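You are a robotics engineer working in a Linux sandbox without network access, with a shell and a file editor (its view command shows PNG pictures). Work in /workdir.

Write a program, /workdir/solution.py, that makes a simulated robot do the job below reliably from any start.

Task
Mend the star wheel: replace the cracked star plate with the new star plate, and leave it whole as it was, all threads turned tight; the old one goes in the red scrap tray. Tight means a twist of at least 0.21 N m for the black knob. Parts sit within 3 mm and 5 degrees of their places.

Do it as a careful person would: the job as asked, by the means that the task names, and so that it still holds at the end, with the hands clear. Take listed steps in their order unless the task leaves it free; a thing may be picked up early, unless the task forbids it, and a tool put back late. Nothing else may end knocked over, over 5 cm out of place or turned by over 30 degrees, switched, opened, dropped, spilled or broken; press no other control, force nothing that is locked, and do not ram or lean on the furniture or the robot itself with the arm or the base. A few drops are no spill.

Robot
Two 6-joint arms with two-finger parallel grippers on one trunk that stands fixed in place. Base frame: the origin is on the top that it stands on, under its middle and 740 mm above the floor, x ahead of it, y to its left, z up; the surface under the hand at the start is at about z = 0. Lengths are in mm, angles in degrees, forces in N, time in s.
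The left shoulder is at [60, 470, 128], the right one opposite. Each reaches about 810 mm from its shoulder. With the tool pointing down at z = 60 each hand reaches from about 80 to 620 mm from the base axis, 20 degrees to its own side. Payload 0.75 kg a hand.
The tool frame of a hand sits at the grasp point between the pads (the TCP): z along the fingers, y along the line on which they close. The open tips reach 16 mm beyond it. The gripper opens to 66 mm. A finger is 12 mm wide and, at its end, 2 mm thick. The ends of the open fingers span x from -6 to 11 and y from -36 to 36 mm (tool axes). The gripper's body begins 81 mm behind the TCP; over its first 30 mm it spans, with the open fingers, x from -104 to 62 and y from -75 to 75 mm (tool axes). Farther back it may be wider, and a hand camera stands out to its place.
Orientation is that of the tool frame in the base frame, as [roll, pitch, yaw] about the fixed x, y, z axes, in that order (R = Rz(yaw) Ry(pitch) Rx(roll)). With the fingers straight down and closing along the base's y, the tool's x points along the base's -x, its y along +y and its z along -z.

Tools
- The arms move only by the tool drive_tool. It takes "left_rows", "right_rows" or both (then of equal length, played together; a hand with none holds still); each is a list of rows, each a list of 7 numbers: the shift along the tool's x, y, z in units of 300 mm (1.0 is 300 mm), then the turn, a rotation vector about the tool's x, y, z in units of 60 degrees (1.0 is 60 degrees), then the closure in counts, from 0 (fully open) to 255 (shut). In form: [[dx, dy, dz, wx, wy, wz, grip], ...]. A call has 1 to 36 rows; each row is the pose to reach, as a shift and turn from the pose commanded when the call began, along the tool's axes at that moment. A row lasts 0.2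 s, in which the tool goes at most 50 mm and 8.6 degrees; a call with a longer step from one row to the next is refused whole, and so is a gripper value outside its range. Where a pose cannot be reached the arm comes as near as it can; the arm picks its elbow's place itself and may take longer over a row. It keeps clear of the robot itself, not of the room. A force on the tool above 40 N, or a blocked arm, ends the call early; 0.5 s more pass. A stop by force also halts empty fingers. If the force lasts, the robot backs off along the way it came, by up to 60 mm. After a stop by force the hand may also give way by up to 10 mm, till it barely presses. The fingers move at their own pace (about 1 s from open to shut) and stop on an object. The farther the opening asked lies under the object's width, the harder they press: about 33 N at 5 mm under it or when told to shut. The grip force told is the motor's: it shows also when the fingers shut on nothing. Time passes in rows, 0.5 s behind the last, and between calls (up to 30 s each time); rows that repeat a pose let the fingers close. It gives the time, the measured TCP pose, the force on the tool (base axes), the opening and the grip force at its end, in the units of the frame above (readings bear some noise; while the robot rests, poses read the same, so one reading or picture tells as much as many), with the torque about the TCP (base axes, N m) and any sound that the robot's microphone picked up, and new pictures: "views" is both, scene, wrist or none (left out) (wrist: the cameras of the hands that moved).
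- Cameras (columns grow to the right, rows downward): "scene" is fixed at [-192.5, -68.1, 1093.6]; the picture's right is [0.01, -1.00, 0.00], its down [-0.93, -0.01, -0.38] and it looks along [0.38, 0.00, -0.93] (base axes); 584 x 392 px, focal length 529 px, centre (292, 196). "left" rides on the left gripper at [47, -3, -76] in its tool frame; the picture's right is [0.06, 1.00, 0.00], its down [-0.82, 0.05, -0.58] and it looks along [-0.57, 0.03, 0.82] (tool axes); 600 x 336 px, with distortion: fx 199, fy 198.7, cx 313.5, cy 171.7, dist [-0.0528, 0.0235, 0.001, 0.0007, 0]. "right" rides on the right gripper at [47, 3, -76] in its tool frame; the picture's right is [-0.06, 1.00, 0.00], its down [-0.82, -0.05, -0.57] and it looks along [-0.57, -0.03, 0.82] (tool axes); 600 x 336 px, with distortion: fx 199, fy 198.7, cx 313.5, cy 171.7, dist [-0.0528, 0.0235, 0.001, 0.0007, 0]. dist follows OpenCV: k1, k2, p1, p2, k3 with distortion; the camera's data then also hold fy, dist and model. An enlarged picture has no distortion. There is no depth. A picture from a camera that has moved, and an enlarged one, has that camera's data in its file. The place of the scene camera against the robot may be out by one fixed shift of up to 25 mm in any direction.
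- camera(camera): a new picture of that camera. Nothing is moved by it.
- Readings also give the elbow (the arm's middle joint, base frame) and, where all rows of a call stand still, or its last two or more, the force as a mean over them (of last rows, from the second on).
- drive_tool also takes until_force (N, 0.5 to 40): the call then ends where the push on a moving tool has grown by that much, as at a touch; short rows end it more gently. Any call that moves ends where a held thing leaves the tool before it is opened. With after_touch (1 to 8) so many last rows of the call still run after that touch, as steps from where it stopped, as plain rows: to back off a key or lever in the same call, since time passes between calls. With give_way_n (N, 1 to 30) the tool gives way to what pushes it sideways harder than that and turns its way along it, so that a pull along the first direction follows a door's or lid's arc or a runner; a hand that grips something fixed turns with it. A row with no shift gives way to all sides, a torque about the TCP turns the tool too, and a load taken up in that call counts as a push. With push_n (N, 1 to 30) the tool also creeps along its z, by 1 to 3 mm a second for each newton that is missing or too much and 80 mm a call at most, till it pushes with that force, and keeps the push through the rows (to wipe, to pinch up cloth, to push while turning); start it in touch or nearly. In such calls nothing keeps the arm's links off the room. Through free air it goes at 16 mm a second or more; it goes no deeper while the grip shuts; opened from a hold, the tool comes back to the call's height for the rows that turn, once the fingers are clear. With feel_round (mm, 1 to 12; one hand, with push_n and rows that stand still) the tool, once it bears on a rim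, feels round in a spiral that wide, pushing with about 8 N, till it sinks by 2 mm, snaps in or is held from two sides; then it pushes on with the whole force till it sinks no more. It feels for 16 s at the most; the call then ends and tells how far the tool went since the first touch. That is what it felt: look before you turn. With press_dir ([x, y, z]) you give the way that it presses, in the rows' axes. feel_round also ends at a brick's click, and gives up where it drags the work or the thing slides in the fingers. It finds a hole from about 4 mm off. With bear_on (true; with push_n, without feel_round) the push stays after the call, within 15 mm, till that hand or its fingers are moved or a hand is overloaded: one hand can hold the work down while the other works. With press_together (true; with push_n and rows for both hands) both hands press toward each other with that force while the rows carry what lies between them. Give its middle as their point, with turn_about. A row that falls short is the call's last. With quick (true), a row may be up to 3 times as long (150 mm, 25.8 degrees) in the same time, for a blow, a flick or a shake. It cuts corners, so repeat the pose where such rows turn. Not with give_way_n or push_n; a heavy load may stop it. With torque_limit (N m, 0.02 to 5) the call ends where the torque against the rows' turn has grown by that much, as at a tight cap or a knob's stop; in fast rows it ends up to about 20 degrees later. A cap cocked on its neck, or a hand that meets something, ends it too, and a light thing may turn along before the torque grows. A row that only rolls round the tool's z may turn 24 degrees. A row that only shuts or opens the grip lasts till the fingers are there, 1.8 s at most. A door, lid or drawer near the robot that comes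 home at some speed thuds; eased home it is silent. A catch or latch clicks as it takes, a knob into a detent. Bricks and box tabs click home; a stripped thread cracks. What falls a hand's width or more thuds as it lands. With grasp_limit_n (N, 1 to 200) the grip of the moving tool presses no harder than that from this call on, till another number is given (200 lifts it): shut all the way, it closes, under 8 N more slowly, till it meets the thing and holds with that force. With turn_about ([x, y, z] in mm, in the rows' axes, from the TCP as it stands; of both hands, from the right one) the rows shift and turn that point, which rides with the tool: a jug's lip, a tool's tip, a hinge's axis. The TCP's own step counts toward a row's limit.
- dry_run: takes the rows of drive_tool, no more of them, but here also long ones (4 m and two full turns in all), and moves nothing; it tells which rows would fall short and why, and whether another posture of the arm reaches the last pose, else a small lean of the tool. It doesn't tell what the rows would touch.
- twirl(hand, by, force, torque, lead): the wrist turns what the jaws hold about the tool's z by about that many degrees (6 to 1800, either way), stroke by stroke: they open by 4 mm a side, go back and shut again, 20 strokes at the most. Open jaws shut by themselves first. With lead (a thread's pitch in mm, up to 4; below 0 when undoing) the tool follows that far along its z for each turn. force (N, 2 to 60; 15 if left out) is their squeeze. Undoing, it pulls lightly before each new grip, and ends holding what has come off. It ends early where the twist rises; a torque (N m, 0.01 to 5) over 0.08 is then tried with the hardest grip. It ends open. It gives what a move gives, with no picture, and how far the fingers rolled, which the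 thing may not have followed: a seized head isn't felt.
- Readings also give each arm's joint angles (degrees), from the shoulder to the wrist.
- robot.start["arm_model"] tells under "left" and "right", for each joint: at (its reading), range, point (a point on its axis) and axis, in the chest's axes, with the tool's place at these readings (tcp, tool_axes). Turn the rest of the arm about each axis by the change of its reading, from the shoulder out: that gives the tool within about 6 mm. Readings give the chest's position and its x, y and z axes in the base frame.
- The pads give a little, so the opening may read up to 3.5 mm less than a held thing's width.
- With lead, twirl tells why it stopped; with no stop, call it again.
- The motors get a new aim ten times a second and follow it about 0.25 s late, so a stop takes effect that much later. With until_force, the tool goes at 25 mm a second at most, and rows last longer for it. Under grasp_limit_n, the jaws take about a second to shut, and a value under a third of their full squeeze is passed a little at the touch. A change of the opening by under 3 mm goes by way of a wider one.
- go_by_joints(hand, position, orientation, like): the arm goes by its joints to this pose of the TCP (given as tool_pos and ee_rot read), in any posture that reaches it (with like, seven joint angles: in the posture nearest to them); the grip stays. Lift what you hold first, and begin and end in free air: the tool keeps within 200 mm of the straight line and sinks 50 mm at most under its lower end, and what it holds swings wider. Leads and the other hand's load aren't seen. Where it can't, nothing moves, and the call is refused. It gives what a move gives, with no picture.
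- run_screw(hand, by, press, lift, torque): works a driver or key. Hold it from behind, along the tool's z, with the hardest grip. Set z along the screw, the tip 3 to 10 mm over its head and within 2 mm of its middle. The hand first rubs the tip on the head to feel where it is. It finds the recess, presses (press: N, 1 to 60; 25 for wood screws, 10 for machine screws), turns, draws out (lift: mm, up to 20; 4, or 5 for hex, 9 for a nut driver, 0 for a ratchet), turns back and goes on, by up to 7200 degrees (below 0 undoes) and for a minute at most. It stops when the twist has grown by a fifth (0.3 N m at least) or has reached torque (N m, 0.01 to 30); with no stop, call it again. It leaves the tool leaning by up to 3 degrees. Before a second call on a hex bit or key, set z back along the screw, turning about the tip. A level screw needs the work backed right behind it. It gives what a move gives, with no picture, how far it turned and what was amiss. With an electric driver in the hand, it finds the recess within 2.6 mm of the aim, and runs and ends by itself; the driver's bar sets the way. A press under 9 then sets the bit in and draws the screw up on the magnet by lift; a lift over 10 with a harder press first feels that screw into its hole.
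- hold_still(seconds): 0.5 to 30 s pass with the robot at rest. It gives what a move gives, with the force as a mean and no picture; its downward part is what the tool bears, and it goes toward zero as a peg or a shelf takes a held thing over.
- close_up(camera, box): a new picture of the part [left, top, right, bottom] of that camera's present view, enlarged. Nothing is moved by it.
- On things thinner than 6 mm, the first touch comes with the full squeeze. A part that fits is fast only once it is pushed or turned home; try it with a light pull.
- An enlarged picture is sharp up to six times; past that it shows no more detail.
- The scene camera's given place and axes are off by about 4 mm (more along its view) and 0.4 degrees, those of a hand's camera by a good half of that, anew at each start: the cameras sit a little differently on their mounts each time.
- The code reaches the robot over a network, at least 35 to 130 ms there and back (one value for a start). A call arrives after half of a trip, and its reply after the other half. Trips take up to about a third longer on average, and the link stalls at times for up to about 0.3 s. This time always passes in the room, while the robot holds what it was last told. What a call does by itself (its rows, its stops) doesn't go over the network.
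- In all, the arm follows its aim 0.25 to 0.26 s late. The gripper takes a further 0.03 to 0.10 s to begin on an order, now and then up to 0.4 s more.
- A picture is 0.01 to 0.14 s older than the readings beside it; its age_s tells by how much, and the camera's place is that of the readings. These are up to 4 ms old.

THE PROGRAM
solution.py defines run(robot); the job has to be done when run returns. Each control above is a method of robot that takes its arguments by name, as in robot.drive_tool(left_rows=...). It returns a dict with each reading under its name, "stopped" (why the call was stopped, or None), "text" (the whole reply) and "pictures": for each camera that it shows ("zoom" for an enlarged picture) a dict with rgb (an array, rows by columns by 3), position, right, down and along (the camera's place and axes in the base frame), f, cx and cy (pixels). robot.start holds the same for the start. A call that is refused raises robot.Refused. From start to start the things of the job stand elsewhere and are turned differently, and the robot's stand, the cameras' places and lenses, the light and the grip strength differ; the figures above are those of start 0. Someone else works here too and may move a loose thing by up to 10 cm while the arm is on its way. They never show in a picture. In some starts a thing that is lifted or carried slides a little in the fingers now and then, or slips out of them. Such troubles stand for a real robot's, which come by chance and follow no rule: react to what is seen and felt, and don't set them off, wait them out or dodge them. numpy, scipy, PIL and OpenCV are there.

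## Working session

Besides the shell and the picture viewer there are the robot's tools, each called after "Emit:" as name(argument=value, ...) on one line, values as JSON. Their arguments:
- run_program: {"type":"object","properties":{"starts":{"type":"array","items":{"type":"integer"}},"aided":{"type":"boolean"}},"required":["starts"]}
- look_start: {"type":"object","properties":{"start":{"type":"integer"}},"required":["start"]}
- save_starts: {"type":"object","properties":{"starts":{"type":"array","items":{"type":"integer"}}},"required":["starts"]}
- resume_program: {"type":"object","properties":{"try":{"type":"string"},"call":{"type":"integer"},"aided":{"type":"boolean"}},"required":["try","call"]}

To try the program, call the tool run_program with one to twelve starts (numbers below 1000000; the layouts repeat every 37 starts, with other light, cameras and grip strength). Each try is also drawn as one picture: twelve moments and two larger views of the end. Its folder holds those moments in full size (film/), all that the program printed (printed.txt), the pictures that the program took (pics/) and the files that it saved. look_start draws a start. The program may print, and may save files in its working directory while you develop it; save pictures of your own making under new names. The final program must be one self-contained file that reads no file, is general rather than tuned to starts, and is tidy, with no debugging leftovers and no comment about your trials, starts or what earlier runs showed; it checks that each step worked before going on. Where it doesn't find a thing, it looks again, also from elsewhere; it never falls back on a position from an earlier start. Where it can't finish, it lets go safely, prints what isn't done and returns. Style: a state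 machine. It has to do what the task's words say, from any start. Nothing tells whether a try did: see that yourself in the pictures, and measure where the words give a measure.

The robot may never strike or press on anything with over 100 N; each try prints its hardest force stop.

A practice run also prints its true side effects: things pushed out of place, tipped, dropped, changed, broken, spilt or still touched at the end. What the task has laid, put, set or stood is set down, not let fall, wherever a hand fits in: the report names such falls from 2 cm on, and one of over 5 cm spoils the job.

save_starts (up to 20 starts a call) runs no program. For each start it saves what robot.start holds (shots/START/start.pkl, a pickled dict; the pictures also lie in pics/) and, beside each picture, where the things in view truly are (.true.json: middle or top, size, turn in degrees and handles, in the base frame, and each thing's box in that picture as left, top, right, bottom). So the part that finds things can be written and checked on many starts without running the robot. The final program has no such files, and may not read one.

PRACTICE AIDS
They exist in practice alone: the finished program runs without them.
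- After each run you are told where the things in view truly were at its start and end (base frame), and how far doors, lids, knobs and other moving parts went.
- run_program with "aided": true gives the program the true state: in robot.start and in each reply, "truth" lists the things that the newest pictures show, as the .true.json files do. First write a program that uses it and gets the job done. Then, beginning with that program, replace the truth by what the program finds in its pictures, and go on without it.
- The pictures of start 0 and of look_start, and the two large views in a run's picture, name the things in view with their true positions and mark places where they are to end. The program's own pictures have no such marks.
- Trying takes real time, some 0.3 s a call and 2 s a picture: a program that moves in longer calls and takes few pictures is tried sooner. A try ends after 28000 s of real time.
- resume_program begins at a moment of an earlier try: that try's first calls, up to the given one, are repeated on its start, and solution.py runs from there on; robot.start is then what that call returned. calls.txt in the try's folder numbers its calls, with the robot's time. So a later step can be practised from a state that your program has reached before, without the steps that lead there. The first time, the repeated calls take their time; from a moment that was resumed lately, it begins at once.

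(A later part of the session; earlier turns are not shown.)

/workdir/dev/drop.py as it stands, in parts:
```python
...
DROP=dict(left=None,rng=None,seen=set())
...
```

Emit:
run_program(starts=[0,1,2,3,4,5,7,8,10,12,13,20], aided=true)

```text
start 0: the program ran to its end; ended at 1737 s after 1299 calls; force stops 0; side effects: none; picture: runs/020_start0/film.png
truly, at the start (base frame, mm): new star plate middle [247.0, 314.0, 29.0], turned -41.0 degrees; blue star plate middle [175.0, 50.0, 97.0], turned -90.0 degrees; black knob middle [211.0, 50.0, 113.0], turned -90.0 degrees; black knob middle [157.0, 81.0, 113.0], turned -90.0 degrees; black knob middle [157.0, 19.0, 113.0], turned -90.0 degrees; cracked star plate middle [175.0, 50.0, 55.0], turned -90.0 degrees; red scrap tray top [205.0, -240.0, 4.0], turned -180.0 degrees; plate stand middle [247.0, 314.0, 12.0], turned -61.0 degrees; star wheel leaflet middle [495.0, 7.0, 133.0], turned -91.0 degrees; masking tape middle [535.0, -450.0, 13.0], turned -90.0 degrees; red scrap tray middle [205.0, -240.0, 14.0], turned -90.0 degrees
truly, at the end (base frame, mm): new star plate middle [175.0, 50.0, 55.0], turned -90.0 degrees; blue star plate middle [175.0, 50.0, 97.0], turned -89.0 degrees; black knob middle [211.0, 50.0, 113.0], turned -28.0 degrees; black knob middle [157.0, 81.0, 113.0], turned -39.0 degrees; black knob middle [157.0, 19.0, 113.0], turned -7.0 degrees; cracked star plate middle [206.0, -241.0, 9.0], turned -91.0 degrees; red scrap tray top [205.0, -240.0, 4.0], turned 180.0 degrees; plate stand middle [247.0, 314.0, 12.0], turned -61.0 degrees; paper towel roll middle [561.0, 567.0, 115.0], turned -76.0 degrees; red scrap tray middle [205.0, -240.0, 14.0],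 turned -90.0 degrees; masking tape middle [535.0, -450.0, 13.0], turned -90.0 degrees

start 1: the program ran to its end; ended at 1529 s after 1142 calls; force stops 0; side effects: none; picture: runs/020_start1/film.png
truly, at the start (base frame, mm): new star plate middle [226.0, 215.0, 29.0], turned -92.0 degrees; blue star plate middle [175.0, 50.0, 97.0], turned -90.0 degrees; black knob middle [211.0, 50.0, 113.0], turned -90.0 degrees; black knob middle [157.0, 81.0, 113.0], turned -90.0 degrees; black knob middle [157.0, 19.0, 113.0], turned -90.0 degrees; cracked star plate middle [175.0, 50.0, 55.0], turned -90.0 degrees; red scrap tray top [205.0, -240.0, 4.0], turned 180.0 degrees; star wheel leaflet middle [483.0, 72.0, 133.0], turned -84.0 degrees; plate stand middle [226.0, 215.0, 12.0], turned -112.0 degrees; red scrap tray middle [205.0, -240.0, 14.0], turned -90.0 degrees
truly, at the end (base frame, mm): new star plate middle [176.0, 49.0, 55.0], turned -90.0 degrees; blue star plate middle [175.0, 49.0, 97.0], turned -90.0 degrees; black knob middle [211.0, 50.0, 113.0], turned 10.0 degrees; black knob middle [157.0, 81.0, 113.0], turned 119.0 degrees; black knob middle [157.0, 19.0, 113.0], turned 139.0 degrees; cracked star plate middle [205.0, -234.0, 9.0], turned -90.0 degrees; red scrap tray top [205.0, -240.0, 4.0], turned 180.0 degrees; red scrap tray middle [205.0, -240.0, 14.0], turned -90.0 degrees; masking tape middle [535.0, -450.0, 13.0], turned -90.0 degrees; plate stand middle [226.0, 215.0, 12.0], turned -112.0 degrees

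start 2: the program ran to its end; ended at 1068 s after 767 calls; force stops 0; side effects: none; picture: runs/020_start2/film.png
truly, at the start (base frame, mm): new star plate middle [141.0, 220.0, 29.0], turned -88.0 degrees; blue star plate middle [175.0, 50.0, 97.0], turned -90.0 degrees; black knob middle [211.0, 50.0, 113.0], turned -90.0 degrees; black knob middle [157.0, 81.0, 113.0], turned -90.0 degrees; black knob middle [157.0, 19.0, 113.0], turned -90.0 degrees; cracked star plate middle [175.0, 50.0, 55.0], turned -90.0 degrees; red scrap tray top [205.0, -240.0, 4.0], turned 180.0 degrees; star wheel leaflet middle [454.0, -41.0, 133.0], turned -86.0 degrees; plate stand middle [141.0, 220.0, 12.0], turned -108.0 degrees; red scrap tray middle [205.0, -240.0, 14.0], turned -90.0 degrees; paper towel roll middle [535.0, 580.0, 115.0], turned -90.0 degrees
truly, at the end (base frame, mm): new star plate middle [141.0, 220.0, 29.0], turned -88.0 degrees; blue star plate middle [252.0, 373.0, 5.0], turned 16.0 degrees; spacer middle [154.0, 482.0, 9.0], turned 166.0 degrees; spacer middle [278.0, 532.0, 16.0], turned -11.0 degrees; spacer middle [421.0, 283.0, 16.0], turned -98.0 degrees; black knob middle [240.0, 492.0, 11.0], turned -118.0 degrees; black knob middle [224.0, 545.0, 11.0], turned -117.0 degrees; black knob middle [368.0, 344.0, 11.0], turned 113.0 degrees; cracked star plate middle [175.0, 49.0, 55.0], turned -90.0 degrees; red scrap tray top [205.0, -240.0, 4.0], turned 180.0 degrees; masking tape middle [535.0, -450.0, 13.0], turned -90.0 degrees; red scrap tray middle [205.0, -240.0, 14.0], turned -90.0 degrees; plate stand middle [141.0, 220.0, 12.0], turned -108.0 degrees

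start 3: the program ran to its end; ended at 777 s after 510 calls; force stops 0; side effects: none; picture: runs/020_start3/film.png
truly, at the start (base frame, mm): new star plate middle [236.0, 200.0, 29.0], turned -107.0 degrees; blue star plate middle [175.0, 50.0, 97.0], turned -90.0 degrees; black knob middle [211.0, 50.0, 113.0], turned -90.0 degrees; black knob middle [157.0, 81.0, 113.0], turned -90.0 degrees; black knob middle [157.0, 19.0, 113.0], turned -90.0 degrees; cracked star plate middle [175.0, 50.0, 55.0], turned -90.0 degrees; red scrap tray top [205.0, -240.0, 4.0], turned 180.0 degrees; star wheel leaflet middle [498.0, 137.0, 133.0], turned -93.0 degrees; plate stand middle [236.0, 200.0, 12.0], turned -127.0 degrees; red scrap tray middle [205.0, -240.0, 14.0], turned -90.0 degrees
truly, at the end (base frame, mm): new star plate middle [236.0, 200.0, 29.0], turned -107.0 degrees; blue star plate middle [175.0, 50.0, 97.0], turned -90.0 degrees; black knob middle [211.0, 50.0, 113.0], turned -90.0 degrees; black knob middle [157.0, 81.0, 113.0], turned -90.0 degrees; black knob middle [148.0, 440.0, 13.0], turned -105.0 degrees; cracked star plate middle [175.0, 50.0, 55.0], turned -90.0 degrees; red scrap tray top [205.0, -240.0, 4.0], turned 180.0 degrees; red scrap tray middle [205.0, -240.0, 14.0], turned -90.0 degrees; masking tape middle [535.0, -450.0, 13.0], turned -90.0 degrees; plate stand middle [236.0, 200.0, 12.0], turned -127.0 degrees; star wheel leaflet middle [498.0, 137.0, 133.0], turned -93.0 degrees

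start 4: the program ran to its end; ended at 1537 s after 1126 calls; force stops 1, the hardest at 40 N; side effects: none; picture: runs/020_start4/film.png
truly, at the start (base frame, mm): new star plate middle [205.0, 241.0, 29.0], turned -47.0 degrees; blue star plate middle [175.0, 50.0, 97.0], turned -90.0 degrees; black knob middle [211.0, 50.0, 113.0], turned -90.0 degrees; black knob middle [157.0, 81.0, 113.0], turned -90.0 degrees; black knob middle [157.0, 19.0, 113.0], turned -90.0 degrees; cracked star plate middle [175.0, 50.0, 55.0], turned -90.0 degrees; red scrap tray top [205.0, -240.0, 4.0], turned 180.0 degrees; star wheel leaflet middle [481.0, -47.0, 133.0], turned -91.0 degrees; plate stand middle [205.0, 241.0, 12.0], turned -67.0 degrees; red scrap tray middle [205.0, -240.0, 14.0], turned -90.0 degrees
truly, at the end (base frame, mm): new star plate middle [175.0, 50.0, 55.0], turned -90.0 degrees; blue star plate middle [175.0, 50.0, 97.0], turned -90.0 degrees; black knob middle [211.0, 50.0, 113.0], turned 89.0 degrees; black knob middle [157.0, 81.0, 113.0], turned 3.0 degrees; black knob middle [157.0, 19.0, 113.0], turned -10.0 degrees; cracked star plate middle [203.0, -241.0, 9.0], turned -150.0 degrees; red scrap tray top [205.0, -240.0, 4.0], turned 180.0 degrees; paper towel roll middle [535.0, 580.0, 115.0], turned -90.0 degrees; masking tape middle [535.0, -450.0, 13.0], turned -90.0 degrees; red scrap tray middle [205.0, -240.0, 14.0], turned -90.0 degrees; plate stand middle [205.0, 241.0, 12.0], turned -67.0 degrees

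start 5: the program ran to its end; ended at 1358 s after 989 calls; force stops 1, the hardest at 42 N; side effects: none; picture: runs/020_start5/film.png
truly, at the start (base frame, mm): new star plate middle [166.0, 215.0, 29.0], turned -95.0 degrees; blue star plate middle [175.0, 50.0, 97.0], turned -90.0 degrees; spacer middle [211.0, 50.0, 76.0], turned -90.0 degrees; spacer middle [157.0, 81.0, 76.0], turned -90.0 degrees; spacer middle [157.0, 19.0, 76.0], turned -90.0 degrees; black knob middle [211.0, 50.0, 113.0], turned -90.0 degrees; black knob middle [157.0, 81.0, 113.0], turned -90.0 degrees; black knob middle [157.0, 19.0, 113.0], turned -90.0 degrees; cracked star plate middle [175.0, 50.0, 55.0], turned -90.0 degrees; red scrap tray top [205.0, -240.0, 4.0], turned 180.0 degrees; star wheel leaflet middle [488.0, 74.0, 133.0], turned -87.0 degrees; plate stand middle [166.0, 215.0, 12.0], turned -115.0 degrees; red scrap tray middle [205.0, -240.0, 14.0], turned -90.0 degrees
truly, at the end (base frame, mm): new star plate middle [175.0, 49.0, 55.0], turned -90.0 degrees; blue star plate middle [263.0, 378.0, 5.0], turned -119.0 degrees; spacer middle [211.0, 49.0, 76.0], turned 23.0 degrees; spacer middle [157.0, 81.0, 76.0], turned -90.0 degrees; spacer middle [193.0, 522.0, 9.0], turned 28.0 degrees; black knob middle [246.0, 499.0, 11.0], turned -123.0 degrees; black knob middle [230.0, 550.0, 11.0], turned -102.0 degrees; black knob middle [437.0, 411.0, 11.0], turned 142.0 degrees; cracked star plate middle [203.0, -237.0, 9.0], turned -89.0 degrees; red scrap tray top [205.0, -240.0, 4.0], turned 180.0 degrees; paper towel roll middle [535.0, 580.0, 115.0], turned -90.0 degrees; masking tape middle [535.0, -450.0, 13.0], turned -90.0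 degrees; red scrap tray middle [205.0, -240.0, 14.0], turned -90.0 degrees; plate stand middle [166.0, 215.0, 12.0], turned -115.0 degrees

start 7: the program ran to its end; ended at 1017 s after 622 calls; force stops 5, the hardest at 64 N; side effects: none; picture: runs/020_start7/film.png
truly, at the start (base frame, mm): new star plate middle [109.0, 277.0, 29.0], turned -83.0 degrees; blue star plate middle [175.0, 50.0, 97.0], turned -90.0 degrees; black knob middle [211.0, 50.0, 113.0], turned -90.0 degrees; black knob middle [157.0, 81.0, 113.0], turned -90.0 degrees; black knob middle [157.0, 19.0, 113.0], turned -90.0 degrees; cracked star plate middle [175.0, 50.0, 55.0], turned -90.0 degrees; red scrap tray top [205.0, -240.0, 4.0], turned -180.0 degrees; star wheel leaflet middle [425.0, 113.0, 133.0], turned -83.0 degrees; plate stand middle [109.0, 277.0, 12.0], turned -103.0 degrees; masking tape middle [535.0, -450.0, 13.0], turned -90.0 degrees; red scrap tray middle [205.0, -240.0, 14.0], turned -90.0 degrees; paper towel roll middle [535.0, 580.0, 115.0], turned -90.0 degrees
truly, at the end (base frame, mm): new star plate middle [109.0, 278.0, 29.0], turned -83.0 degrees; blue star plate middle [174.0, 50.0, 97.0], turned -90.0 degrees; black knob middle [314.0, 5.0, 14.0], turned 57.0 degrees; black knob middle [317.0, 557.0, 11.0], turned -103.0 degrees; cracked star plate middle [175.0, 50.0, 55.0], turned -90.0 degrees; red scrap tray top [205.0, -240.0, 4.0], turned -180.0 degrees; paper towel roll middle [535.0, 580.0, 115.0], turned -90.0 degrees; red scrap tray middle [205.0, -240.0, 14.0], turned -90.0 degrees; plate stand middle [109.0, 277.0, 12.0], turned -103.0 degrees; masking tape middle [535.0, -450.0, 13.0], turned -90.0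 degrees; star wheel leaflet middle [425.0, 113.0, 133.0], turned -83.0 degrees

start 8: the program ran to its end; ended at 1879 s after 1364 calls; force stops 0; side effects: none; picture: runs/020_start8/film.png
truly, at the start (base frame, mm): new star plate middle [225.0, 303.0, 29.0], turned -49.0 degrees; blue star plate middle [175.0, 50.0, 97.0], turned -90.0 degrees; black knob middle [211.0, 50.0, 113.0], turned -90.0 degrees; black knob middle [157.0, 81.0, 113.0], turned -90.0 degrees; black knob middle [157.0, 19.0, 113.0], turned -90.0 degrees; cracked star plate middle [175.0, 50.0, 55.0], turned -90.0 degrees; red scrap tray top [205.0, -240.0, 4.0], turned 180.0 degrees; star wheel leaflet middle [469.0, 102.0, 133.0], turned -87.0 degrees; plate stand middle [225.0, 303.0, 12.0], turned -69.0 degrees; red scrap tray middle [205.0, -240.0, 14.0], turned -90.0 degrees
truly, at the end (base frame, mm): new star plate middle [176.0, 49.0, 55.0], turned -90.0 degrees; blue star plate middle [175.0, 50.0, 97.0], turned 30.0 degrees; black knob middle [211.0, 50.0, 113.0], turned -27.0 degrees; black knob middle [157.0, 81.0, 113.0], turned 23.0 degrees; black knob middle [157.0, 19.0, 113.0], turned -1.0 degrees; cracked star plate middle [209.0, -240.0, 9.0], turned -90.0 degrees; red scrap tray top [205.0, -240.0, 4.0], turned 180.0 degrees; plate stand middle [224.0, 302.0, 12.0], turned -69.0 degrees; paper towel roll middle [535.0, 580.0, 115.0], turned -90.0 degrees; red scrap tray middle [205.0, -240.0, 14.0], turned -90.0 degrees; masking tape middle [535.0, -450.0, 13.0], turned -90.0 degrees; star wheel leaflet middle [471.0, 102.0, 133.0], turned -87.0 degrees

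start 10: the program ran to its end; ended at 1662 s after 1208 calls; force stops 0; side effects: none; picture: runs/020_start10/film.png
truly, at the start (base frame, mm): new star plate middle [29.0, 248.0, 29.0], turned -52.0 degrees; blue star plate middle [125.0, 100.0, 97.0], turned -90.0 degrees; black knob middle [161.0, 100.0, 113.0], turned -90.0 degrees; black knob middle [107.0, 131.0, 113.0], turned -90.0 degrees; black knob middle [107.0, 69.0, 113.0], turned -90.0 degrees; cracked star plate middle [125.0, 100.0, 55.0], turned -90.0 degrees; red scrap tray top [155.0, -190.0, 4.0], turned -180.0 degrees; paper towel roll middle [485.0, 630.0, 115.0], turned -90.0 degrees; masking tape middle [485.0, -400.0, 13.0], turned -90.0 degrees; parts bin middle [445.0, -770.0, 63.0], turned -90.0 degrees; red scrap tray middle [155.0, -190.0, 14.0], turned -90.0 degrees
truly, at the end (base frame, mm): new star plate middle [125.0, 99.0, 55.0], turned 30.0 degrees; blue star plate middle [125.0, 100.0, 97.0], turned -89.0 degrees; black knob middle [161.0, 100.0, 113.0], turned 83.0 degrees; black knob middle [107.0, 131.0, 113.0], turned 82.0 degrees; black knob middle [107.0, 69.0, 113.0], turned -116.0 degrees; cracked star plate middle [154.0, -188.0, 9.0], turned -136.0 degrees; red scrap tray top [155.0, -190.0, 4.0], turned 180.0 degrees; paper towel roll middle [485.0, 630.0, 115.0], turned -90.0 degrees; masking tape middle [485.0, -400.0, 13.0], turned -90.0 degrees; red scrap tray middle [155.0, -190.0, 14.0], turned -90.0 degrees; parts bin middle [445.0, -770.0, 63.0], turned -90.0 degrees; plate stand middle [29.0, 248.0, 12.0], turned -72.0 degrees

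start 12: the program ran to its end; ended at 1015 s after 867 calls; force stops 0; side effects: none; picture: runs/020_start12/film.png
truly, at the start (base frame, mm): new star plate middle [231.0, 347.0, 29.0], turned -42.0 degrees; blue star plate middle [175.0, 50.0, 97.0], turned -90.0 degrees; black knob middle [211.0, 50.0, 113.0], turned -90.0 degrees; black knob middle [157.0, 81.0, 113.0], turned -90.0 degrees; black knob middle [157.0, 19.0, 113.0], turned -90.0 degrees; cracked star plate middle [175.0, 50.0, 55.0], turned -90.0 degrees; red scrap tray top [205.0, -240.0, 4.0], turned 180.0 degrees; star wheel leaflet middle [485.0, 161.0, 133.0], turned -84.0 degrees; plate stand middle [231.0, 347.0, 12.0], turned -62.0 degrees; red scrap tray middle [205.0, -240.0, 14.0], turned -90.0 degrees; paper towel roll middle [535.0, 580.0, 115.0], turned -90.0 degrees
truly, at the end (base frame, mm): new star plate middle [231.0, 347.0, 29.0], turned -42.0 degrees; blue star plate middle [268.0, 525.0, 5.0], turned -134.0 degrees; spacer middle [211.0, 50.0, 76.0], turned -90.0 degrees; spacer middle [157.0, 81.0, 76.0], turned -90.0 degrees; spacer middle [190.0, 264.0, 9.0], turned -89.0 degrees; black knob middle [382.0, 496.0, 11.0], turned -132.0 degrees; black knob middle [309.0, 226.0, 11.0], turned 4.0 degrees; black knob middle [354.0, 446.0, 11.0], turned -117.0 degrees; cracked star plate middle [175.0, 50.0, 55.0], turned -90.0 degrees; red scrap tray top [205.0, -240.0, 4.0], turned 180.0 degrees; plate stand middle [231.0, 347.0, 12.0], turned -62.0 degrees; paper towel roll middle [535.0, 580.0, 115.0], turned -90.0 degrees; red scrap tray middle [205.0, -240.0, 14.0], turned -90.0 degrees; masking tape middle [535.0, -450.0, 13.0], turned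 -90.0 degrees; star wheel leaflet middle [500.0, 155.0, 133.0], turned -88.0 degrees

start 13: the program ran to its end; ended at 1960 s after 1734 calls; force stops 11, the hardest at 58 N; side effects: none; picture: runs/020_start13/film.png
truly, at the start (base frame, mm): new star plate middle [253.0, 343.0, 29.0], turned -37.0 degrees; blue star plate middle [175.0, 50.0, 97.0], turned -90.0 degrees; black knob middle [211.0, 50.0, 113.0], turned -90.0 degrees; black knob middle [157.0, 81.0, 113.0], turned -90.0 degrees; black knob middle [157.0, 19.0, 113.0], turned -90.0 degrees; cracked star plate middle [175.0, 50.0, 55.0], turned -90.0 degrees; red scrap tray top [205.0, -240.0, 4.0], turned 180.0 degrees; star wheel leaflet middle [504.0, 13.0, 133.0], turned -87.0 degrees; plate stand middle [253.0, 343.0, 12.0], turned -57.0 degrees; red scrap tray middle [205.0, -240.0, 14.0], turned -90.0 degrees
truly, at the end (base frame, mm): new star plate middle [175.0, 49.0, 55.0], turned 150.0 degrees; blue star plate middle [262.0, 541.0, 5.0], turned 60.0 degrees; spacer middle [212.0, 50.0, 76.0], turned -84.0 degrees; spacer middle [125.0, 103.0, 19.0], turned 13.0 degrees; spacer middle [409.0, 444.0, 16.0], turned 39.0 degrees; black knob middle [331.0, 442.0, 11.0], turned 180.0 degrees; black knob middle [372.0, 405.0, 11.0], turned -35.0 degrees; black knob middle [366.0, 481.0, 11.0], turned -118.0 degrees; cracked star plate middle [208.0, -241.0, 9.0], turned -90.0 degrees; red scrap tray top [205.0, -240.0, 4.0], turned 180.0 degrees; plate stand middle [253.0, 343.0, 12.0], turned -57.0 degrees; paper towel roll middle [535.0, 580.0, 115.0], turned -90.0 degrees; red scrap tray middle [205.0, -240.0, 14.0], turned -90.0 degrees; masking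 tape middle [535.0, -450.0, 13.0], turned -90.0 degrees

start 20: the program ran to its end; ended at 671 s after 475 calls; force stops 0; side effects: none; picture: runs/020_start20/film.png
truly, at the start (base frame, mm): new star plate middle [220.0, 221.0, 29.0], turned -104.0 degrees; blue star plate middle [125.0, 100.0, 97.0], turned -90.0 degrees; black knob middle [161.0, 100.0, 113.0], turned -90.0 degrees; black knob middle [107.0, 131.0, 113.0], turned -90.0 degrees; black knob middle [107.0, 69.0, 113.0], turned -90.0 degrees; cracked star plate middle [125.0, 100.0, 55.0], turned -90.0 degrees; red scrap tray top [155.0, -190.0, 4.0], turned -180.0 degrees; paper towel roll middle [485.0, 630.0, 115.0], turned -90.0 degrees; masking tape middle [485.0, -400.0, 13.0], turned -90.0 degrees; plate stand middle [220.0, 221.0, 12.0], turned -124.0 degrees; parts bin middle [445.0, -770.0, 63.0], turned -90.0 degrees; red scrap tray middle [155.0, -190.0, 14.0], turned -90.0 degrees
truly, at the end (base frame, mm): new star plate middle [220.0, 221.0, 29.0], turned -104.0 degrees; blue star plate middle [264.0, 398.0, 5.0], turned -120.0 degrees; spacer middle [161.0, 100.0, 76.0], turned -90.0 degrees; spacer middle [107.0, 131.0, 76.0], turned -90.0 degrees; spacer middle [107.0, 69.0, 76.0], turned -81.0 degrees; black knob middle [287.0, 516.0, 11.0], turned -105.0 degrees; cracked star plate middle [125.0, 100.0, 55.0], turned -90.0 degrees; red scrap tray top [155.0, -190.0, 4.0], turned -180.0 degrees; paper towel roll middle [485.0, 630.0, 115.0], turned -90.0 degrees; masking tape middle [485.0, -400.0, 13.0], turned -90.0 degrees; plate stand middle [220.0, 221.0, 12.0], turned -124.0 degrees; red scrap tray middle [155.0, -190.0, 14.0],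 turned -90.0 degrees; parts bin middle [445.0, -770.0, 63.0], turned -90.0 degrees
```

```bash
cd /workdir && cat > tools/rep2.sh <<'E'
#!/bin/bash
# per start: counts, and the story from the last DROP on if it did not finish
for d in /workdir/runs/$1*; do f=$d/out.txt; echo "== $(basename $d) tasks $(grep -c 'STATE end_task' $f) drops $(grep -c DROP $f) setbacks $(grep -c SETBACK $f) searches $(grep -c 'STATE search' $f) $(grep -e 'Not fin' -e mended $f | cut -c1-60)"
grep -q mended $f || grep -e SETBACK -e DROP -e TRUTH -e Error -e 'IDENT.*array' -e 'FINDP.*array' -e 'STATE end_task' $f | tac | sed '/STATE end_task/,$d' | tac | sed -e 's/array//g;s/\.0\([,)]\)/\1/g;s/  */ /g;s/\(\.[0-9]\)[0-9]/\1/g;s/stopped in row [0-9]* (left hand): the force on the tool//' | cut -c1-${3:-130} | head -${2:-10}; done; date
E
chmod +x tools/rep2.sh; tools/rep2.sh 020 12
```

```text
== 020_start0 tasks 17 drops 6 setbacks 6 searches 6 The star wheel is mended, and the cracked plate is in the sc
== 020_start1 tasks 17 drops 5 setbacks 6 searches 8 The star wheel is mended, and the cracked plate is in the sc
== 020_start10 tasks 17 drops 6 setbacks 8 searches 7 The star wheel is mended, and the cracked plate is in the sc
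== 020_start12 tasks 4 drops 3 setbacks 3 searches 3 Not finished: the spacer is nowhere to be seen. Left to do: 
 DROP spacer to the table row 18 of 36
SETBACK 386 the held thing left the tool ['lay', 'set_down', 'travel']
 TRUTH spacer {(190, 264, 9): 90} last [261.5 338.4 158.9]
== 020_start13 tasks 10 drops 5 setbacks 16 searches 16 Not finished: stopped in row 2 (left hand): the force on the
 DROP spacer to the wheel row 16 of 21
SETBACK 623 the held thing left the tool ['mount', 'travel', 'move']
 TRUTH spacer {(125, 103, 19): 90} last [159.7 81.6 139.4]
 IDENT 269 [126. 112. 0.] (([118.9, 98. , 5.1]), 91) 1.1
SETBACK 732  passed its limit at 58 ['pick', 'move', 'follow']
 TRUTH spacer {(125, 103, 19): 90} last [118.8 97.6 4.1]
 IDENT 338 [128. 104. 0.] (([124.0, 98.0, 16.9]), 91) 0.6
SETBACK 817  passed its limit at 46 ['pick', 'move', 'follow']
 TRUTH spacer {(125, 103, 19): 90} last [127.9 101.4 18.4]
 IDENT 407 [128. 104. 0.] (([123.9, 98.7, 17.8 ]), 88) 0.6
SETBACK 902  passed its limit at 47 ['pick', 'move', 'follow']
 TRUTH spacer {(125, 103, 19): 90} last [127.8 101.3 18.5 ]
== 020_start2 tasks 6 drops 4 setbacks 16 searches 15 Not finished: the hand fell short. Left to do: spacer to the
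 DROP spacer to the table row 15 of 25
SETBACK 503 the held thing left the tool ['lay', 'set_down', 'travel']
 TRUTH spacer {(154, 482, 9): 90} last [295.0 483.4 116.2]
 IDENT 160 [156. 478. 0.] (([157.9 , 482.4, 9.1]), 90) 1.0
SETBACK 539 the hand fell short ['pick', 'move', 'follow']
 TRUTH spacer {(154, 482, 9): 90} last [157.6 480.8 9.5]
 IDENT 183 [158. 478. 0.] (([154.5, 481.0, 7.8]), 89) 1.1
SETBACK 573 the hand fell short ['pick', 'travel', 'move']
 TRUTH spacer {(154, 482, 9): 90} last [154.5 481.0 7.8]
 IDENT 193 [156. 478. 0.] (([155.7 , 482.4, 8. ]), 90) 0.7
SETBACK 595 the hand fell short ['pick', 'move', 'follow']
 TRUTH spacer {(154, 482, 9): 90} last [157.4 481.1 9.7]
== 020_start20 tasks 4 drops 2 setbacks 25 searches 2 Not finished: the hand fell short. Left to do: spacer to the
 DROP spacer to the table row 4 of 13
SETBACK 355 the held thing left the tool ['lift', 'move', 'follow']
 TRUTH spacer {(107, 69, 76): 0} last [107.9 69.0 121.0]
 IDENT 137 [92. 56. 0.] (([98.4, 59.3, 11.2]), 91) 0.9
SETBACK 405 the hand fell short ['pick', 'travel', 'move']
SETBACK 408 the hand fell short ['recover', 'let_go', 'move']
SETBACK 411 the hand fell short ['recover', 'let_go', 'move']
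SETBACK 414 the hand fell short ['recover', 'let_go', 'move']
SETBACK 417 the hand fell short ['recover', 'let_go', 'move']
SETBACK 420 the hand fell short ['recover', 'let_go', 'move']
SETBACK 423 the hand fell short ['recover', 'let_go', 'move']
SETBACK 426 the hand fell short ['recover', 'let_go', 'move']
== 020_start3 tasks 0 drops 1 setbacks 12 searches 13 Not finished: the hand fell short. Left to do: knob to the t
 DROP knob to the table row 16 of 27
SETBACK 119 the held thing left the tool ['lay', 'set_down', 'travel']
 TRUTH knob {(148, 440, 13): 60} last [290.9 501.3 116.1]
 IDENT 52 [144. 438. 0.] (([145.6, 441.4, 9.3]), 61) 1.2
SETBACK 150 the hand fell short ['pick', 'move', 'follow']
 TRUTH knob {(148, 440, 13): 60} last [147.0 440.6 13.1]
 IDENT 61 [146. 440. 0.] (([145.1, 441.1, 7.7]), 61) 0.9
SETBACK 170 the hand fell short ['pick', 'move', 'follow']
 TRUTH knob {(148, 440, 13): 60} last [147.0 440.5 12.8]
 IDENT 69 [146. 440. 0.] (([145.2, 441.4, 8.3]), 61) 1.2
SETBACK 189 the hand fell short ['pick', 'move', 'follow']
 TRUTH knob {(148, 440, 13): 60} last [146.8 440.6 13.1]
== 020_start4 tasks 17 drops 5 setbacks 6 searches 6 The star wheel is mended, and the cracked plate is in the sc
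== 020_start5 tasks 11 drops 3 setbacks 14 searches 14 Not finished: the hand fell short. Left to do: spacer to the
 DROP spacer to the wheel row 10 of 25
SETBACK 659 the held thing left the tool ['mount', 'travel', 'move']
 TRUTH spacer {(193, 522, 9): 90} last [199.6 238.3 153.1]
 IDENT 290 [196. 526. 0.] (([191.1, 521.9, 3.6]), 87) 2.0
SETBACK 788 the hand fell short ['pick', 'move', 'follow']
 TRUTH spacer {(193, 522, 9): 90} last [189.0 522.0 9.6]
 IDENT 297 [190. 520. 0.] (([189.3, 519.5, 7.0]), 89) 1.1
SETBACK 809 the hand fell short ['pick', 'move', 'follow']
 TRUTH spacer {(193, 522, 9): 90} last [188.9 522.5 10.9]
 IDENT 304 [188. 520. 0.] (([187.8, 519.1, 7.4]), 89) 0.6
SETBACK 826 the hand fell short ['pick', 'move', 'follow']
 TRUTH spacer {(193, 522, 9): 90} last [191.9 517.2 11.0]
== 020_start7 tasks 2 drops 1 setbacks 12 searches 13 Not finished: stopped in row 4 (left hand): the force on the
 DROP knob to the table row 7 of 29
SETBACK 286 the held thing left the tool ['lay', 'set_down', 'travel']
 TRUTH knob {(314, 5, 14): 90, (265, 567, 11): 0, (317, 557, 11): 0} last [184.5 339.2 158.8]
 IDENT 181 [324. 4. 0.] (([320.0, 2.2, 10.4]), 87) 2.5
SETBACK 410  passed its limit at 48 ['pick', 'travel', 'move']
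 TRUTH knob {(314, 5, 14): 90, (265, 567, 11): 0, (317, 557, 11): 0} last [320.0 2.2 10.4]
 IDENT 184 [322. 6. 0.] (([319.3 , 3.5 , 9.3]), 90) 2.5
SETBACK 428  changed by as much as w ['pick', 'move', 'follow']
 TRUTH knob {(314, 5, 14): 90, (265, 567, 11): 0, (317, 557, 11): 0} last [317.4 3.5 11.8]
 IDENT 189 [322. 6. 0.] (([319.4, 3.0, 8.9]), 90) 3.1
SETBACK 446  changed by as much as w ['pick', 'move', 'follow']
 TRUTH knob {(314, 5, 14): 90, (265, 567, 11): 0, (317, 557, 11): 0} last [317.8 4.0 14.1]
== 020_start8 tasks 17 drops 7 setbacks 8 searches 9 The star wheel is mended, and the cracked plate is in the sc
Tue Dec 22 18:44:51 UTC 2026
```

```bash
cd /workdir && for d in runs/01[6789]_* runs/020_*; do awk -v d=$(basename $d) '/DROP/{dr=NR} /^ +\. /{p2=p1;p1=$0} /STATE/{st=$0} /SETBACK.*(left the tool|slipped|left the f|held)/{ if(NR-dr>6){print d, st; print p2; print p1; print $0}}' $d/out.txt; done | sed 's/  */ /g' | cut -c1-140; for s in 1 4 8 10; do echo $s; grep -e SETBACK runs/020_start$s/out.txt | grep -v 'left the tool' | cut -c1-140; done
```

```text
017_start12 STATE recover 113 knob to the table 
 . 111 196.0 l [211.47 627.41 58.49] tw 3 ln 3.0 w 28.1 F [-0.2, 0.9, 1.9] 0.02
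 . 114 197.2 l [210.98 627.2 56.77] tw 3 ln 3.1 w 0.3 F [0.3, 0.0, -0.5] 0.03
SETBACK 114 stopped in row 2 (left hand): the held thing left the tool; the commanded pose is now the measured one ['recover', 'relax', 'pla
017_start4 STATE carry 410 cracked plate to the tray 
 . 409 591.9 r [140.85 -2.93 67.83] tw -21 ln 0.1 w 37.8 F [-0.9, -5.5, 1.0] -0.02
 . 410 596.5 r [140.92 -2.26 138.99] tw -21 ln 0.2 w 0.1 F [0.2, 4.3, -1.6] 0.01
SETBACK 410 the cracked plate has slipped out ['carry', 'sight_load']
017_start4 STATE recover 411 cracked plate to the tray 
 . 410 596.5 r [140.92 -2.26 138.99] tw -21 ln 0.2 w 0.1 F [0.2, 4.3, -1.6] 0.01
 . 412 597.3 r [140.81 -3.05 138.92] tw -21 ln 0.4 w 0.1 F [-0.4, -4.6, -1.1] -0.02
SETBACK 412 stopped in row 1 (right hand): the held thing left the tool; the commanded pose is now the measured one ['recover', 'relax', 'pl
017_start4 STATE scrap 438 cracked plate to the tray 
 . 437 621.1 r [140.71 -4.1 86.11] tw -20 ln 0.8 w 37.7 F [0.6, 3.5, -4.9] 0.07
 . 439 623.4 r [148.15 -94.22 189.73] tw -2 ln 0.5 w 0.0 F [-0.2, -3.6, -2.4] 0.01
SETBACK 439 stopped in row 8 (right hand): the held thing left the tool; the commanded pose is now the measured one ['scrap', 'sight_tray', 
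020_start1 STATE lift 738 blue plate to the wheel 
 . 738 978.3 l [300.47 389.03 19.43] tw 2 ln 0.5 w 37.8 F [1.7, -1.0, 0.4] -0.04
 . 739 980.2 l [300.7 389.18 45.14] tw 2 ln 0.6 w 0.1 F [0.5, -0.3, -3.8] 0.01
SETBACK 739 the blue plate has slipped out ['lift', 'sight_load']
020_start10 STATE unscrew 141 knob to the table 
 . 149 240.2 l [107.9 71.22 130.41] tw -158 ln 0.3 w 28.1 F [0.4, -6.3, 0.4] 0.01
 . 150 242.5 l [128.27 81.82 133.44] tw -17 ln 1.5 w 0.1 F [0.5, -2.7, 0.5] 0.05
SETBACK 150 stopped in row 9 (left hand): the held thing left the tool; the commanded p ['unscrew', 'roll']
1
SETBACK 739 the blue plate has slipped out ['lift', 'sight_load']
4
SETBACK 305 stopped in row 1 (left hand): the force on the tool passed its limit at 40  ['pick', 'shut', 'jaws']
8
SETBACK 1022 the wheel does not look as it should ['screw', 'clasp_knob', 'measure_knob']
10
SETBACK 707 stopped in row 4 (left hand): the force on the tool changed by as much as w ['mount', 'touch_down', 'move']
```

```bash
cd /workdir && c() { grep -B$3 -A$4 -m1 "SETBACK $2 " runs/$1/out.txt | grep -v '!!' | sed 's/  */ /g' | cut -c1-135; echo; }; c 020_start10 150 14 7; c 020_start8 1022 5 8; c 020_start4 305 7 0; c 020_start10 707 6 3
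```

```text
 seek 50 sight_wheel shape 0.92 [-0.33 0.33 -0.48 0.27 0.27 0.08] -> [125.38 103.36 91.52] 0.4
 seek 51 measure_knob ring_shape 0.84 [-0.05 -0.2 2.71 0. -0.01 -0. ] -> [107.84 71.56 108.84] 0.0
 . 141 233.0 l [109.16 72.42 151.2 ] tw -159 ln 0.8 w 42.0 F [-0.4, -0.3, 1.0] -0.01
STATE unscrew 141 knob to the table 
 seek 52 sight_wheel shape 0.93 [ 0.43 -0.34 0.61 -0.38 -0.17 -0.17] -> [126.14 102.7 92.61] 0.4
 seek 53 measure_knob ring_shape 0.93 [-0.19 0.07 0.39 -0.03 -0.04 0. ] -> [107.69 71.83 109.22] 0.0
 . 144 235.0 l [107.1 72.42 124.49] tw -158 ln 0.9 w 42.0 F [-0.1, -1.3, 1.6] -0.01
 . 145 236.0 l [110.39 69.32 128.16] tw -158 ln 0.3 w 42.0 F [0.2, -1.7, -0.7] -0.01
 . 146 237.0 l [109.79 70.92 130.72] tw -158 ln 0.2 w 42.0 F [0.6, -6.9, -0.4] -0.02
 . 147 238.0 l [106.89 72.61 130.43] tw -158 ln 0.4 w 42.0 F [0.5, -4.9, -0.8] -0.03
 . 148 239.0 l [108. 71.32 130.41] tw -158 ln 0.3 w 42.0 F [0.9, -4.6, 0.0] -0.02
 . 149 240.2 l [107.9 71.22 130.41] tw -158 ln 0.3 w 28.1 F [0.4, -6.3, 0.4] 0.01
 . 150 242.5 l [128.27 81.82 133.44] tw -17 ln 1.5 w 0.1 F [0.5, -2.7, 0.5] 0.05
SETBACK 150 stopped in row 9 (left hand): the held thing left the tool; the commanded p ['unscrew', 'roll']
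STATE recover 150 knob to the table 
 . 151 243.5 l [128.37 82.12 133.24] tw -17 ln 1.5 w 0.1 F [0.4, -3.3, 0.4] 0.0
 . 152 244.4 l [128.26 82.72 133.24] tw -17 ln 1.6 w 0.1 F [0.2, -1.7, 0.3] 0.06
 . 153 249.8 l [146.69 84.69 134.34] tw -20 ln 2.4 w 41.5 F [7.7, -1.1, 0.0] -0.24
 . 154 250.8 l [146.6 85.03 148.33] tw -20 ln 2.5 w 42.2 F [-0.6, -1.5, -3.5] -0.07
STATE search 154 knob to the table 
 TRUTH knob {(107.0, 69.0, 120.0): 0} last [128.34 81.66 123.04]

 . 1019 1401.1 l [215.99 52.2 122.57] tw 33 ln 1.0 w 27.5 F [0.9, -1.6, -0.4] 0.02
 . 1020 1402.1 l [215.99 52.2 122.57] tw 33 ln 1.0 w 41.6 F [0.6, -1.2, -0.2] 0.01
 . 1021 1403.9 l [215.79 52.23 121.74] tw 158 ln 1.0 w 41.6 F [0.0, -1.4, -0.1] -0.01
 seek 252 sight_wheel shape 0.45 [-0.41 0.23 -2.18 1.98 2.3 0.17] -> [180.22 51.54 89.82] 3.0
 seek 252 sight_wheel shape 0.45 [-0.41 0.23 -2.18 1.98 2.3 0.17] -> [180.22 51.54 89.82] 3.0
SETBACK 1022 the wheel does not look as it should ['screw', 'clasp_knob', 'measure_knob']
STATE recover 1022 knob to the wheel 
 . 1023 1405.1 l [215.95 51.72 121.69] tw 158 ln 0.8 w 41.6 F [1.3, -2.6, 1.7] -0.01
 . 1024 1406.1 l [215.96 51.82 121.69] tw 158 ln 0.8 w 41.6 F [0.4, -0.8, 0.1] 0.0
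 . 1025 1407.3 l [216.17 50.59 146.98] tw 158 ln 0.9 w 41.6 F [-0.1, -0.3, -3.7] 0.04
STATE search 1025 knob to the wheel 
 TRUTH knob {(211.0, 50.0, 119.0): 0, (393.0, 448.0, 11.0): 0, (345.0, 562.0, 11.0): 0} last [215.9 52.11 112.42]
 . 1028 1408.7 l [216.09 50.58 148.69] tw 158 ln 0.7 w 65.5 F [1.9, -4.7, -1.2] -0.05
 . 1029 1415.2 l [210.43 72.37 285.77] tw 0 ln 0.0 w 65.5 F [-0.9, 3.9, -1.3] 0.04

 . 300 457.0 l [271.67 302.02 15.17] tw -51 ln 51.8 w 41.3 F [-6.6, -1.0, 27.3] 0.03
 . 301 457.9 l [271.53 302.47 15.1 ] tw -51 ln 53.5 w 41.3 F [-5.5, -4.1, 27.2] 0.02
 . 302 458.9 l [271.41 302.47 14.9 ] tw -51 ln 53.4 w 41.3 F [-5.1, -6.2, 29.1] -0.31
 . 303 459.9 l [271.41 302.43 14.88] tw -51 ln 52.9 w 41.3 F [-5.5, -7.5, 32.5] -0.38
 . 304 460.9 l [271.48 302.26 14.98] tw -51 ln 52.3 w 41.3 F [-7.2, -11.0, 33.6] -0.16
 . 305 461.7 l [274.48 304.03 15.18] tw -51 ln 52.3 w 38.7 F [-0.3, 1.9, 2.9] 0.11
SETBACK 305 stopped in row 1 (left hand): the force on the tool passed its limit at 40 ['pick', 'shut', 'jaws']

 . 703 996.3 l [154.79 155.69 131.3 ] tw -46 ln 1.0 w 37.9 F [0.0, -1.9, -1.3] 0.04
 . 704 997.3 l [155.19 155.59 131.4 ] tw -46 ln 1.1 w 37.9 F [-1.1, 0.3, -1.6] 0.01
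 . 705 998.7 l [154.97 155.03 121.01] tw -47 ln 0.3 w 37.9 F [-0.9, 0.4, -0.2] -0.02
 seek 213 sight_load shape 0.85 [-0.01 0.08 0.09 -0.16 0.03 -0.11] -> [-60.24 -0.06 18.08] 0.5
 . 707 1000.3 l [154.84 157.06 114.55] tw -46 ln 0.3 w 38.0 F [-1.9, 3.7, -1.7] -0.03
SETBACK 707 stopped in row 4 (left hand): the force on the tool changed by as much as w ['mount', 'touch_down', 'move']
STATE recover 707 new plate to the wheel 
 . 708 1001.3 l [154.84 157.06 114.65] tw -46 ln 0.3 w 38.0 F [-1.9, 2.8, -2.2] -0.02
 . 709 1002.1 l [154.85 157.15 116.55] tw -46 ln 0.5 w 38.0 F [-0.8, 0.9, -3.3] 0.02
```

```bash
cd /workdir && grep '!!' runs/020_start10/out.txt | sed 's/  */ /g' | cut -c1-260 | head -8; awk '/^ +\. (12[0-9]|13[0-9]) /||/STATE|DROP|TRUTH/' runs/020_start10/out.txt | sed 's/  */ /g' | cut -c1-120 | head -42 | tail -38; sed -n '148,156p' runs/020_start10/calls.txt | cut -c1-300
```

```text
 !! 150 242.5 left [128.27 81.82 133.44] 0.1 ['stopped in row 9 (left hand): the held thing left the tool; the commanded pose is now the measured one']
 !! 707 1000.3 left [154.84 157.06 114.55] 38.0 ['stopped in row 4 (left hand): the force on the tool changed by as much as was asked; the commanded pose now li']
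 !! 950 1302.4 left [161.61 102.36 122.59] 28.4 ['stopped in row 27 (left hand): the torque grew by the amount asked; the commanded pose is now the measured one']
 !! 1069 1465.2 left [107.33 134.18 123.26] 28.0 ['stopped in row 27 (left hand): the torque grew by the amount asked; the commanded pose is now the measured one']
 !! 1189 1629.1 left [107.67 71.87 121.83] 28.2 ['stopped in row 27 (left hand): the torque grew by the amount asked; the commanded pose is now the measured one']
STATE check_spot 52 knob to the table 
STATE take 54 knob to the table 
STATE approach_knob 55 knob to the table 
STATE unscrew 59 knob to the table 
STATE lift 113 knob to the table 
STATE lay 115 knob to the table [228. 548. 0.] 
 DROP knob to the table row 0 of 27
STATE recover 117 knob to the table 
 . 120 196.8 l [135.63 185.17 165.73] tw 139 ln 0.5 w 41.6 F [-0.2, -2.2, -0.8] 0.02
 . 121 197.6 l [134.73 187.73 174.06] tw 139 ln 1.0 w 41.6 F [-0.8, -0.8, -3.7] 0.01
STATE search 121 knob to the table 
 TRUTH knob {(107.0, 69.0, 120.0): 0} last [136.18 185.12 152.99]
 . 124 199.3 l [134.73 188.12 174.86] tw 139 ln 0.9 w 66.0 F [0.2, -1.0, -2.9] -0.02
 . 125 204.9 l [144.45 208.27 290.84] tw 0 ln 0.7 w 66.0 F [-0.4, 1.0, -3.0] -0.05
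STATE begin_task 134 knob to the table 
STATE check_spot 134 knob to the table 
 . 135 220.1 l [209.63 540.35 217.29] tw -1 ln 1.7 w 66.0 F [-1.1, -1.2, -2.0] 0.0
STATE take 136 knob to the table 
 . 137 221.4 l [210.22 540.95 217.41] tw 0 ln 1.8 w 42.0 F [-2.9, -0.8, -2.1] 0.0
STATE approach_knob 137 knob to the table 
 . 138 226.3 l [109.9 75.36 163.91] tw 0 ln 1.2 w 42.0 F [-0.4, 5.1, -2.1] -0.03
STATE unscrew 141 knob to the table 
STATE recover 150 knob to the table 
STATE search 154 knob to the table 
 TRUTH knob {(107.0, 69.0, 120.0): 0} last [128.34 81.66 123.04]
STATE begin_task 182 knob to the table 
STATE check_spot 182 knob to the table 
STATE take 184 knob to the table 
STATE approach_knob 185 knob to the table 
STATE unscrew 189 knob to the table 
STATE lift 200 knob to the table 
STATE lay 202 knob to the table [228. 548. 0.] 
STATE end_task 214 knob to the table 
STATE begin_task 214 knob to the table 
STATE check_spot 214 knob to the table 
STATE take 216 knob to the table 
STATE approach_knob 216 knob to the table 
STATE unscrew 220 knob to the table 
148 240.2 s drive_tool
149 242.5 s drive_tool
150 243.5 s drive_tool
151 244.4 s drive_tool
152 249.8 s drive_tool
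153 250.8 s drive_tool
154 250.9 s camera
155 251.1 s camera
156 252.4 s drive_tool
```

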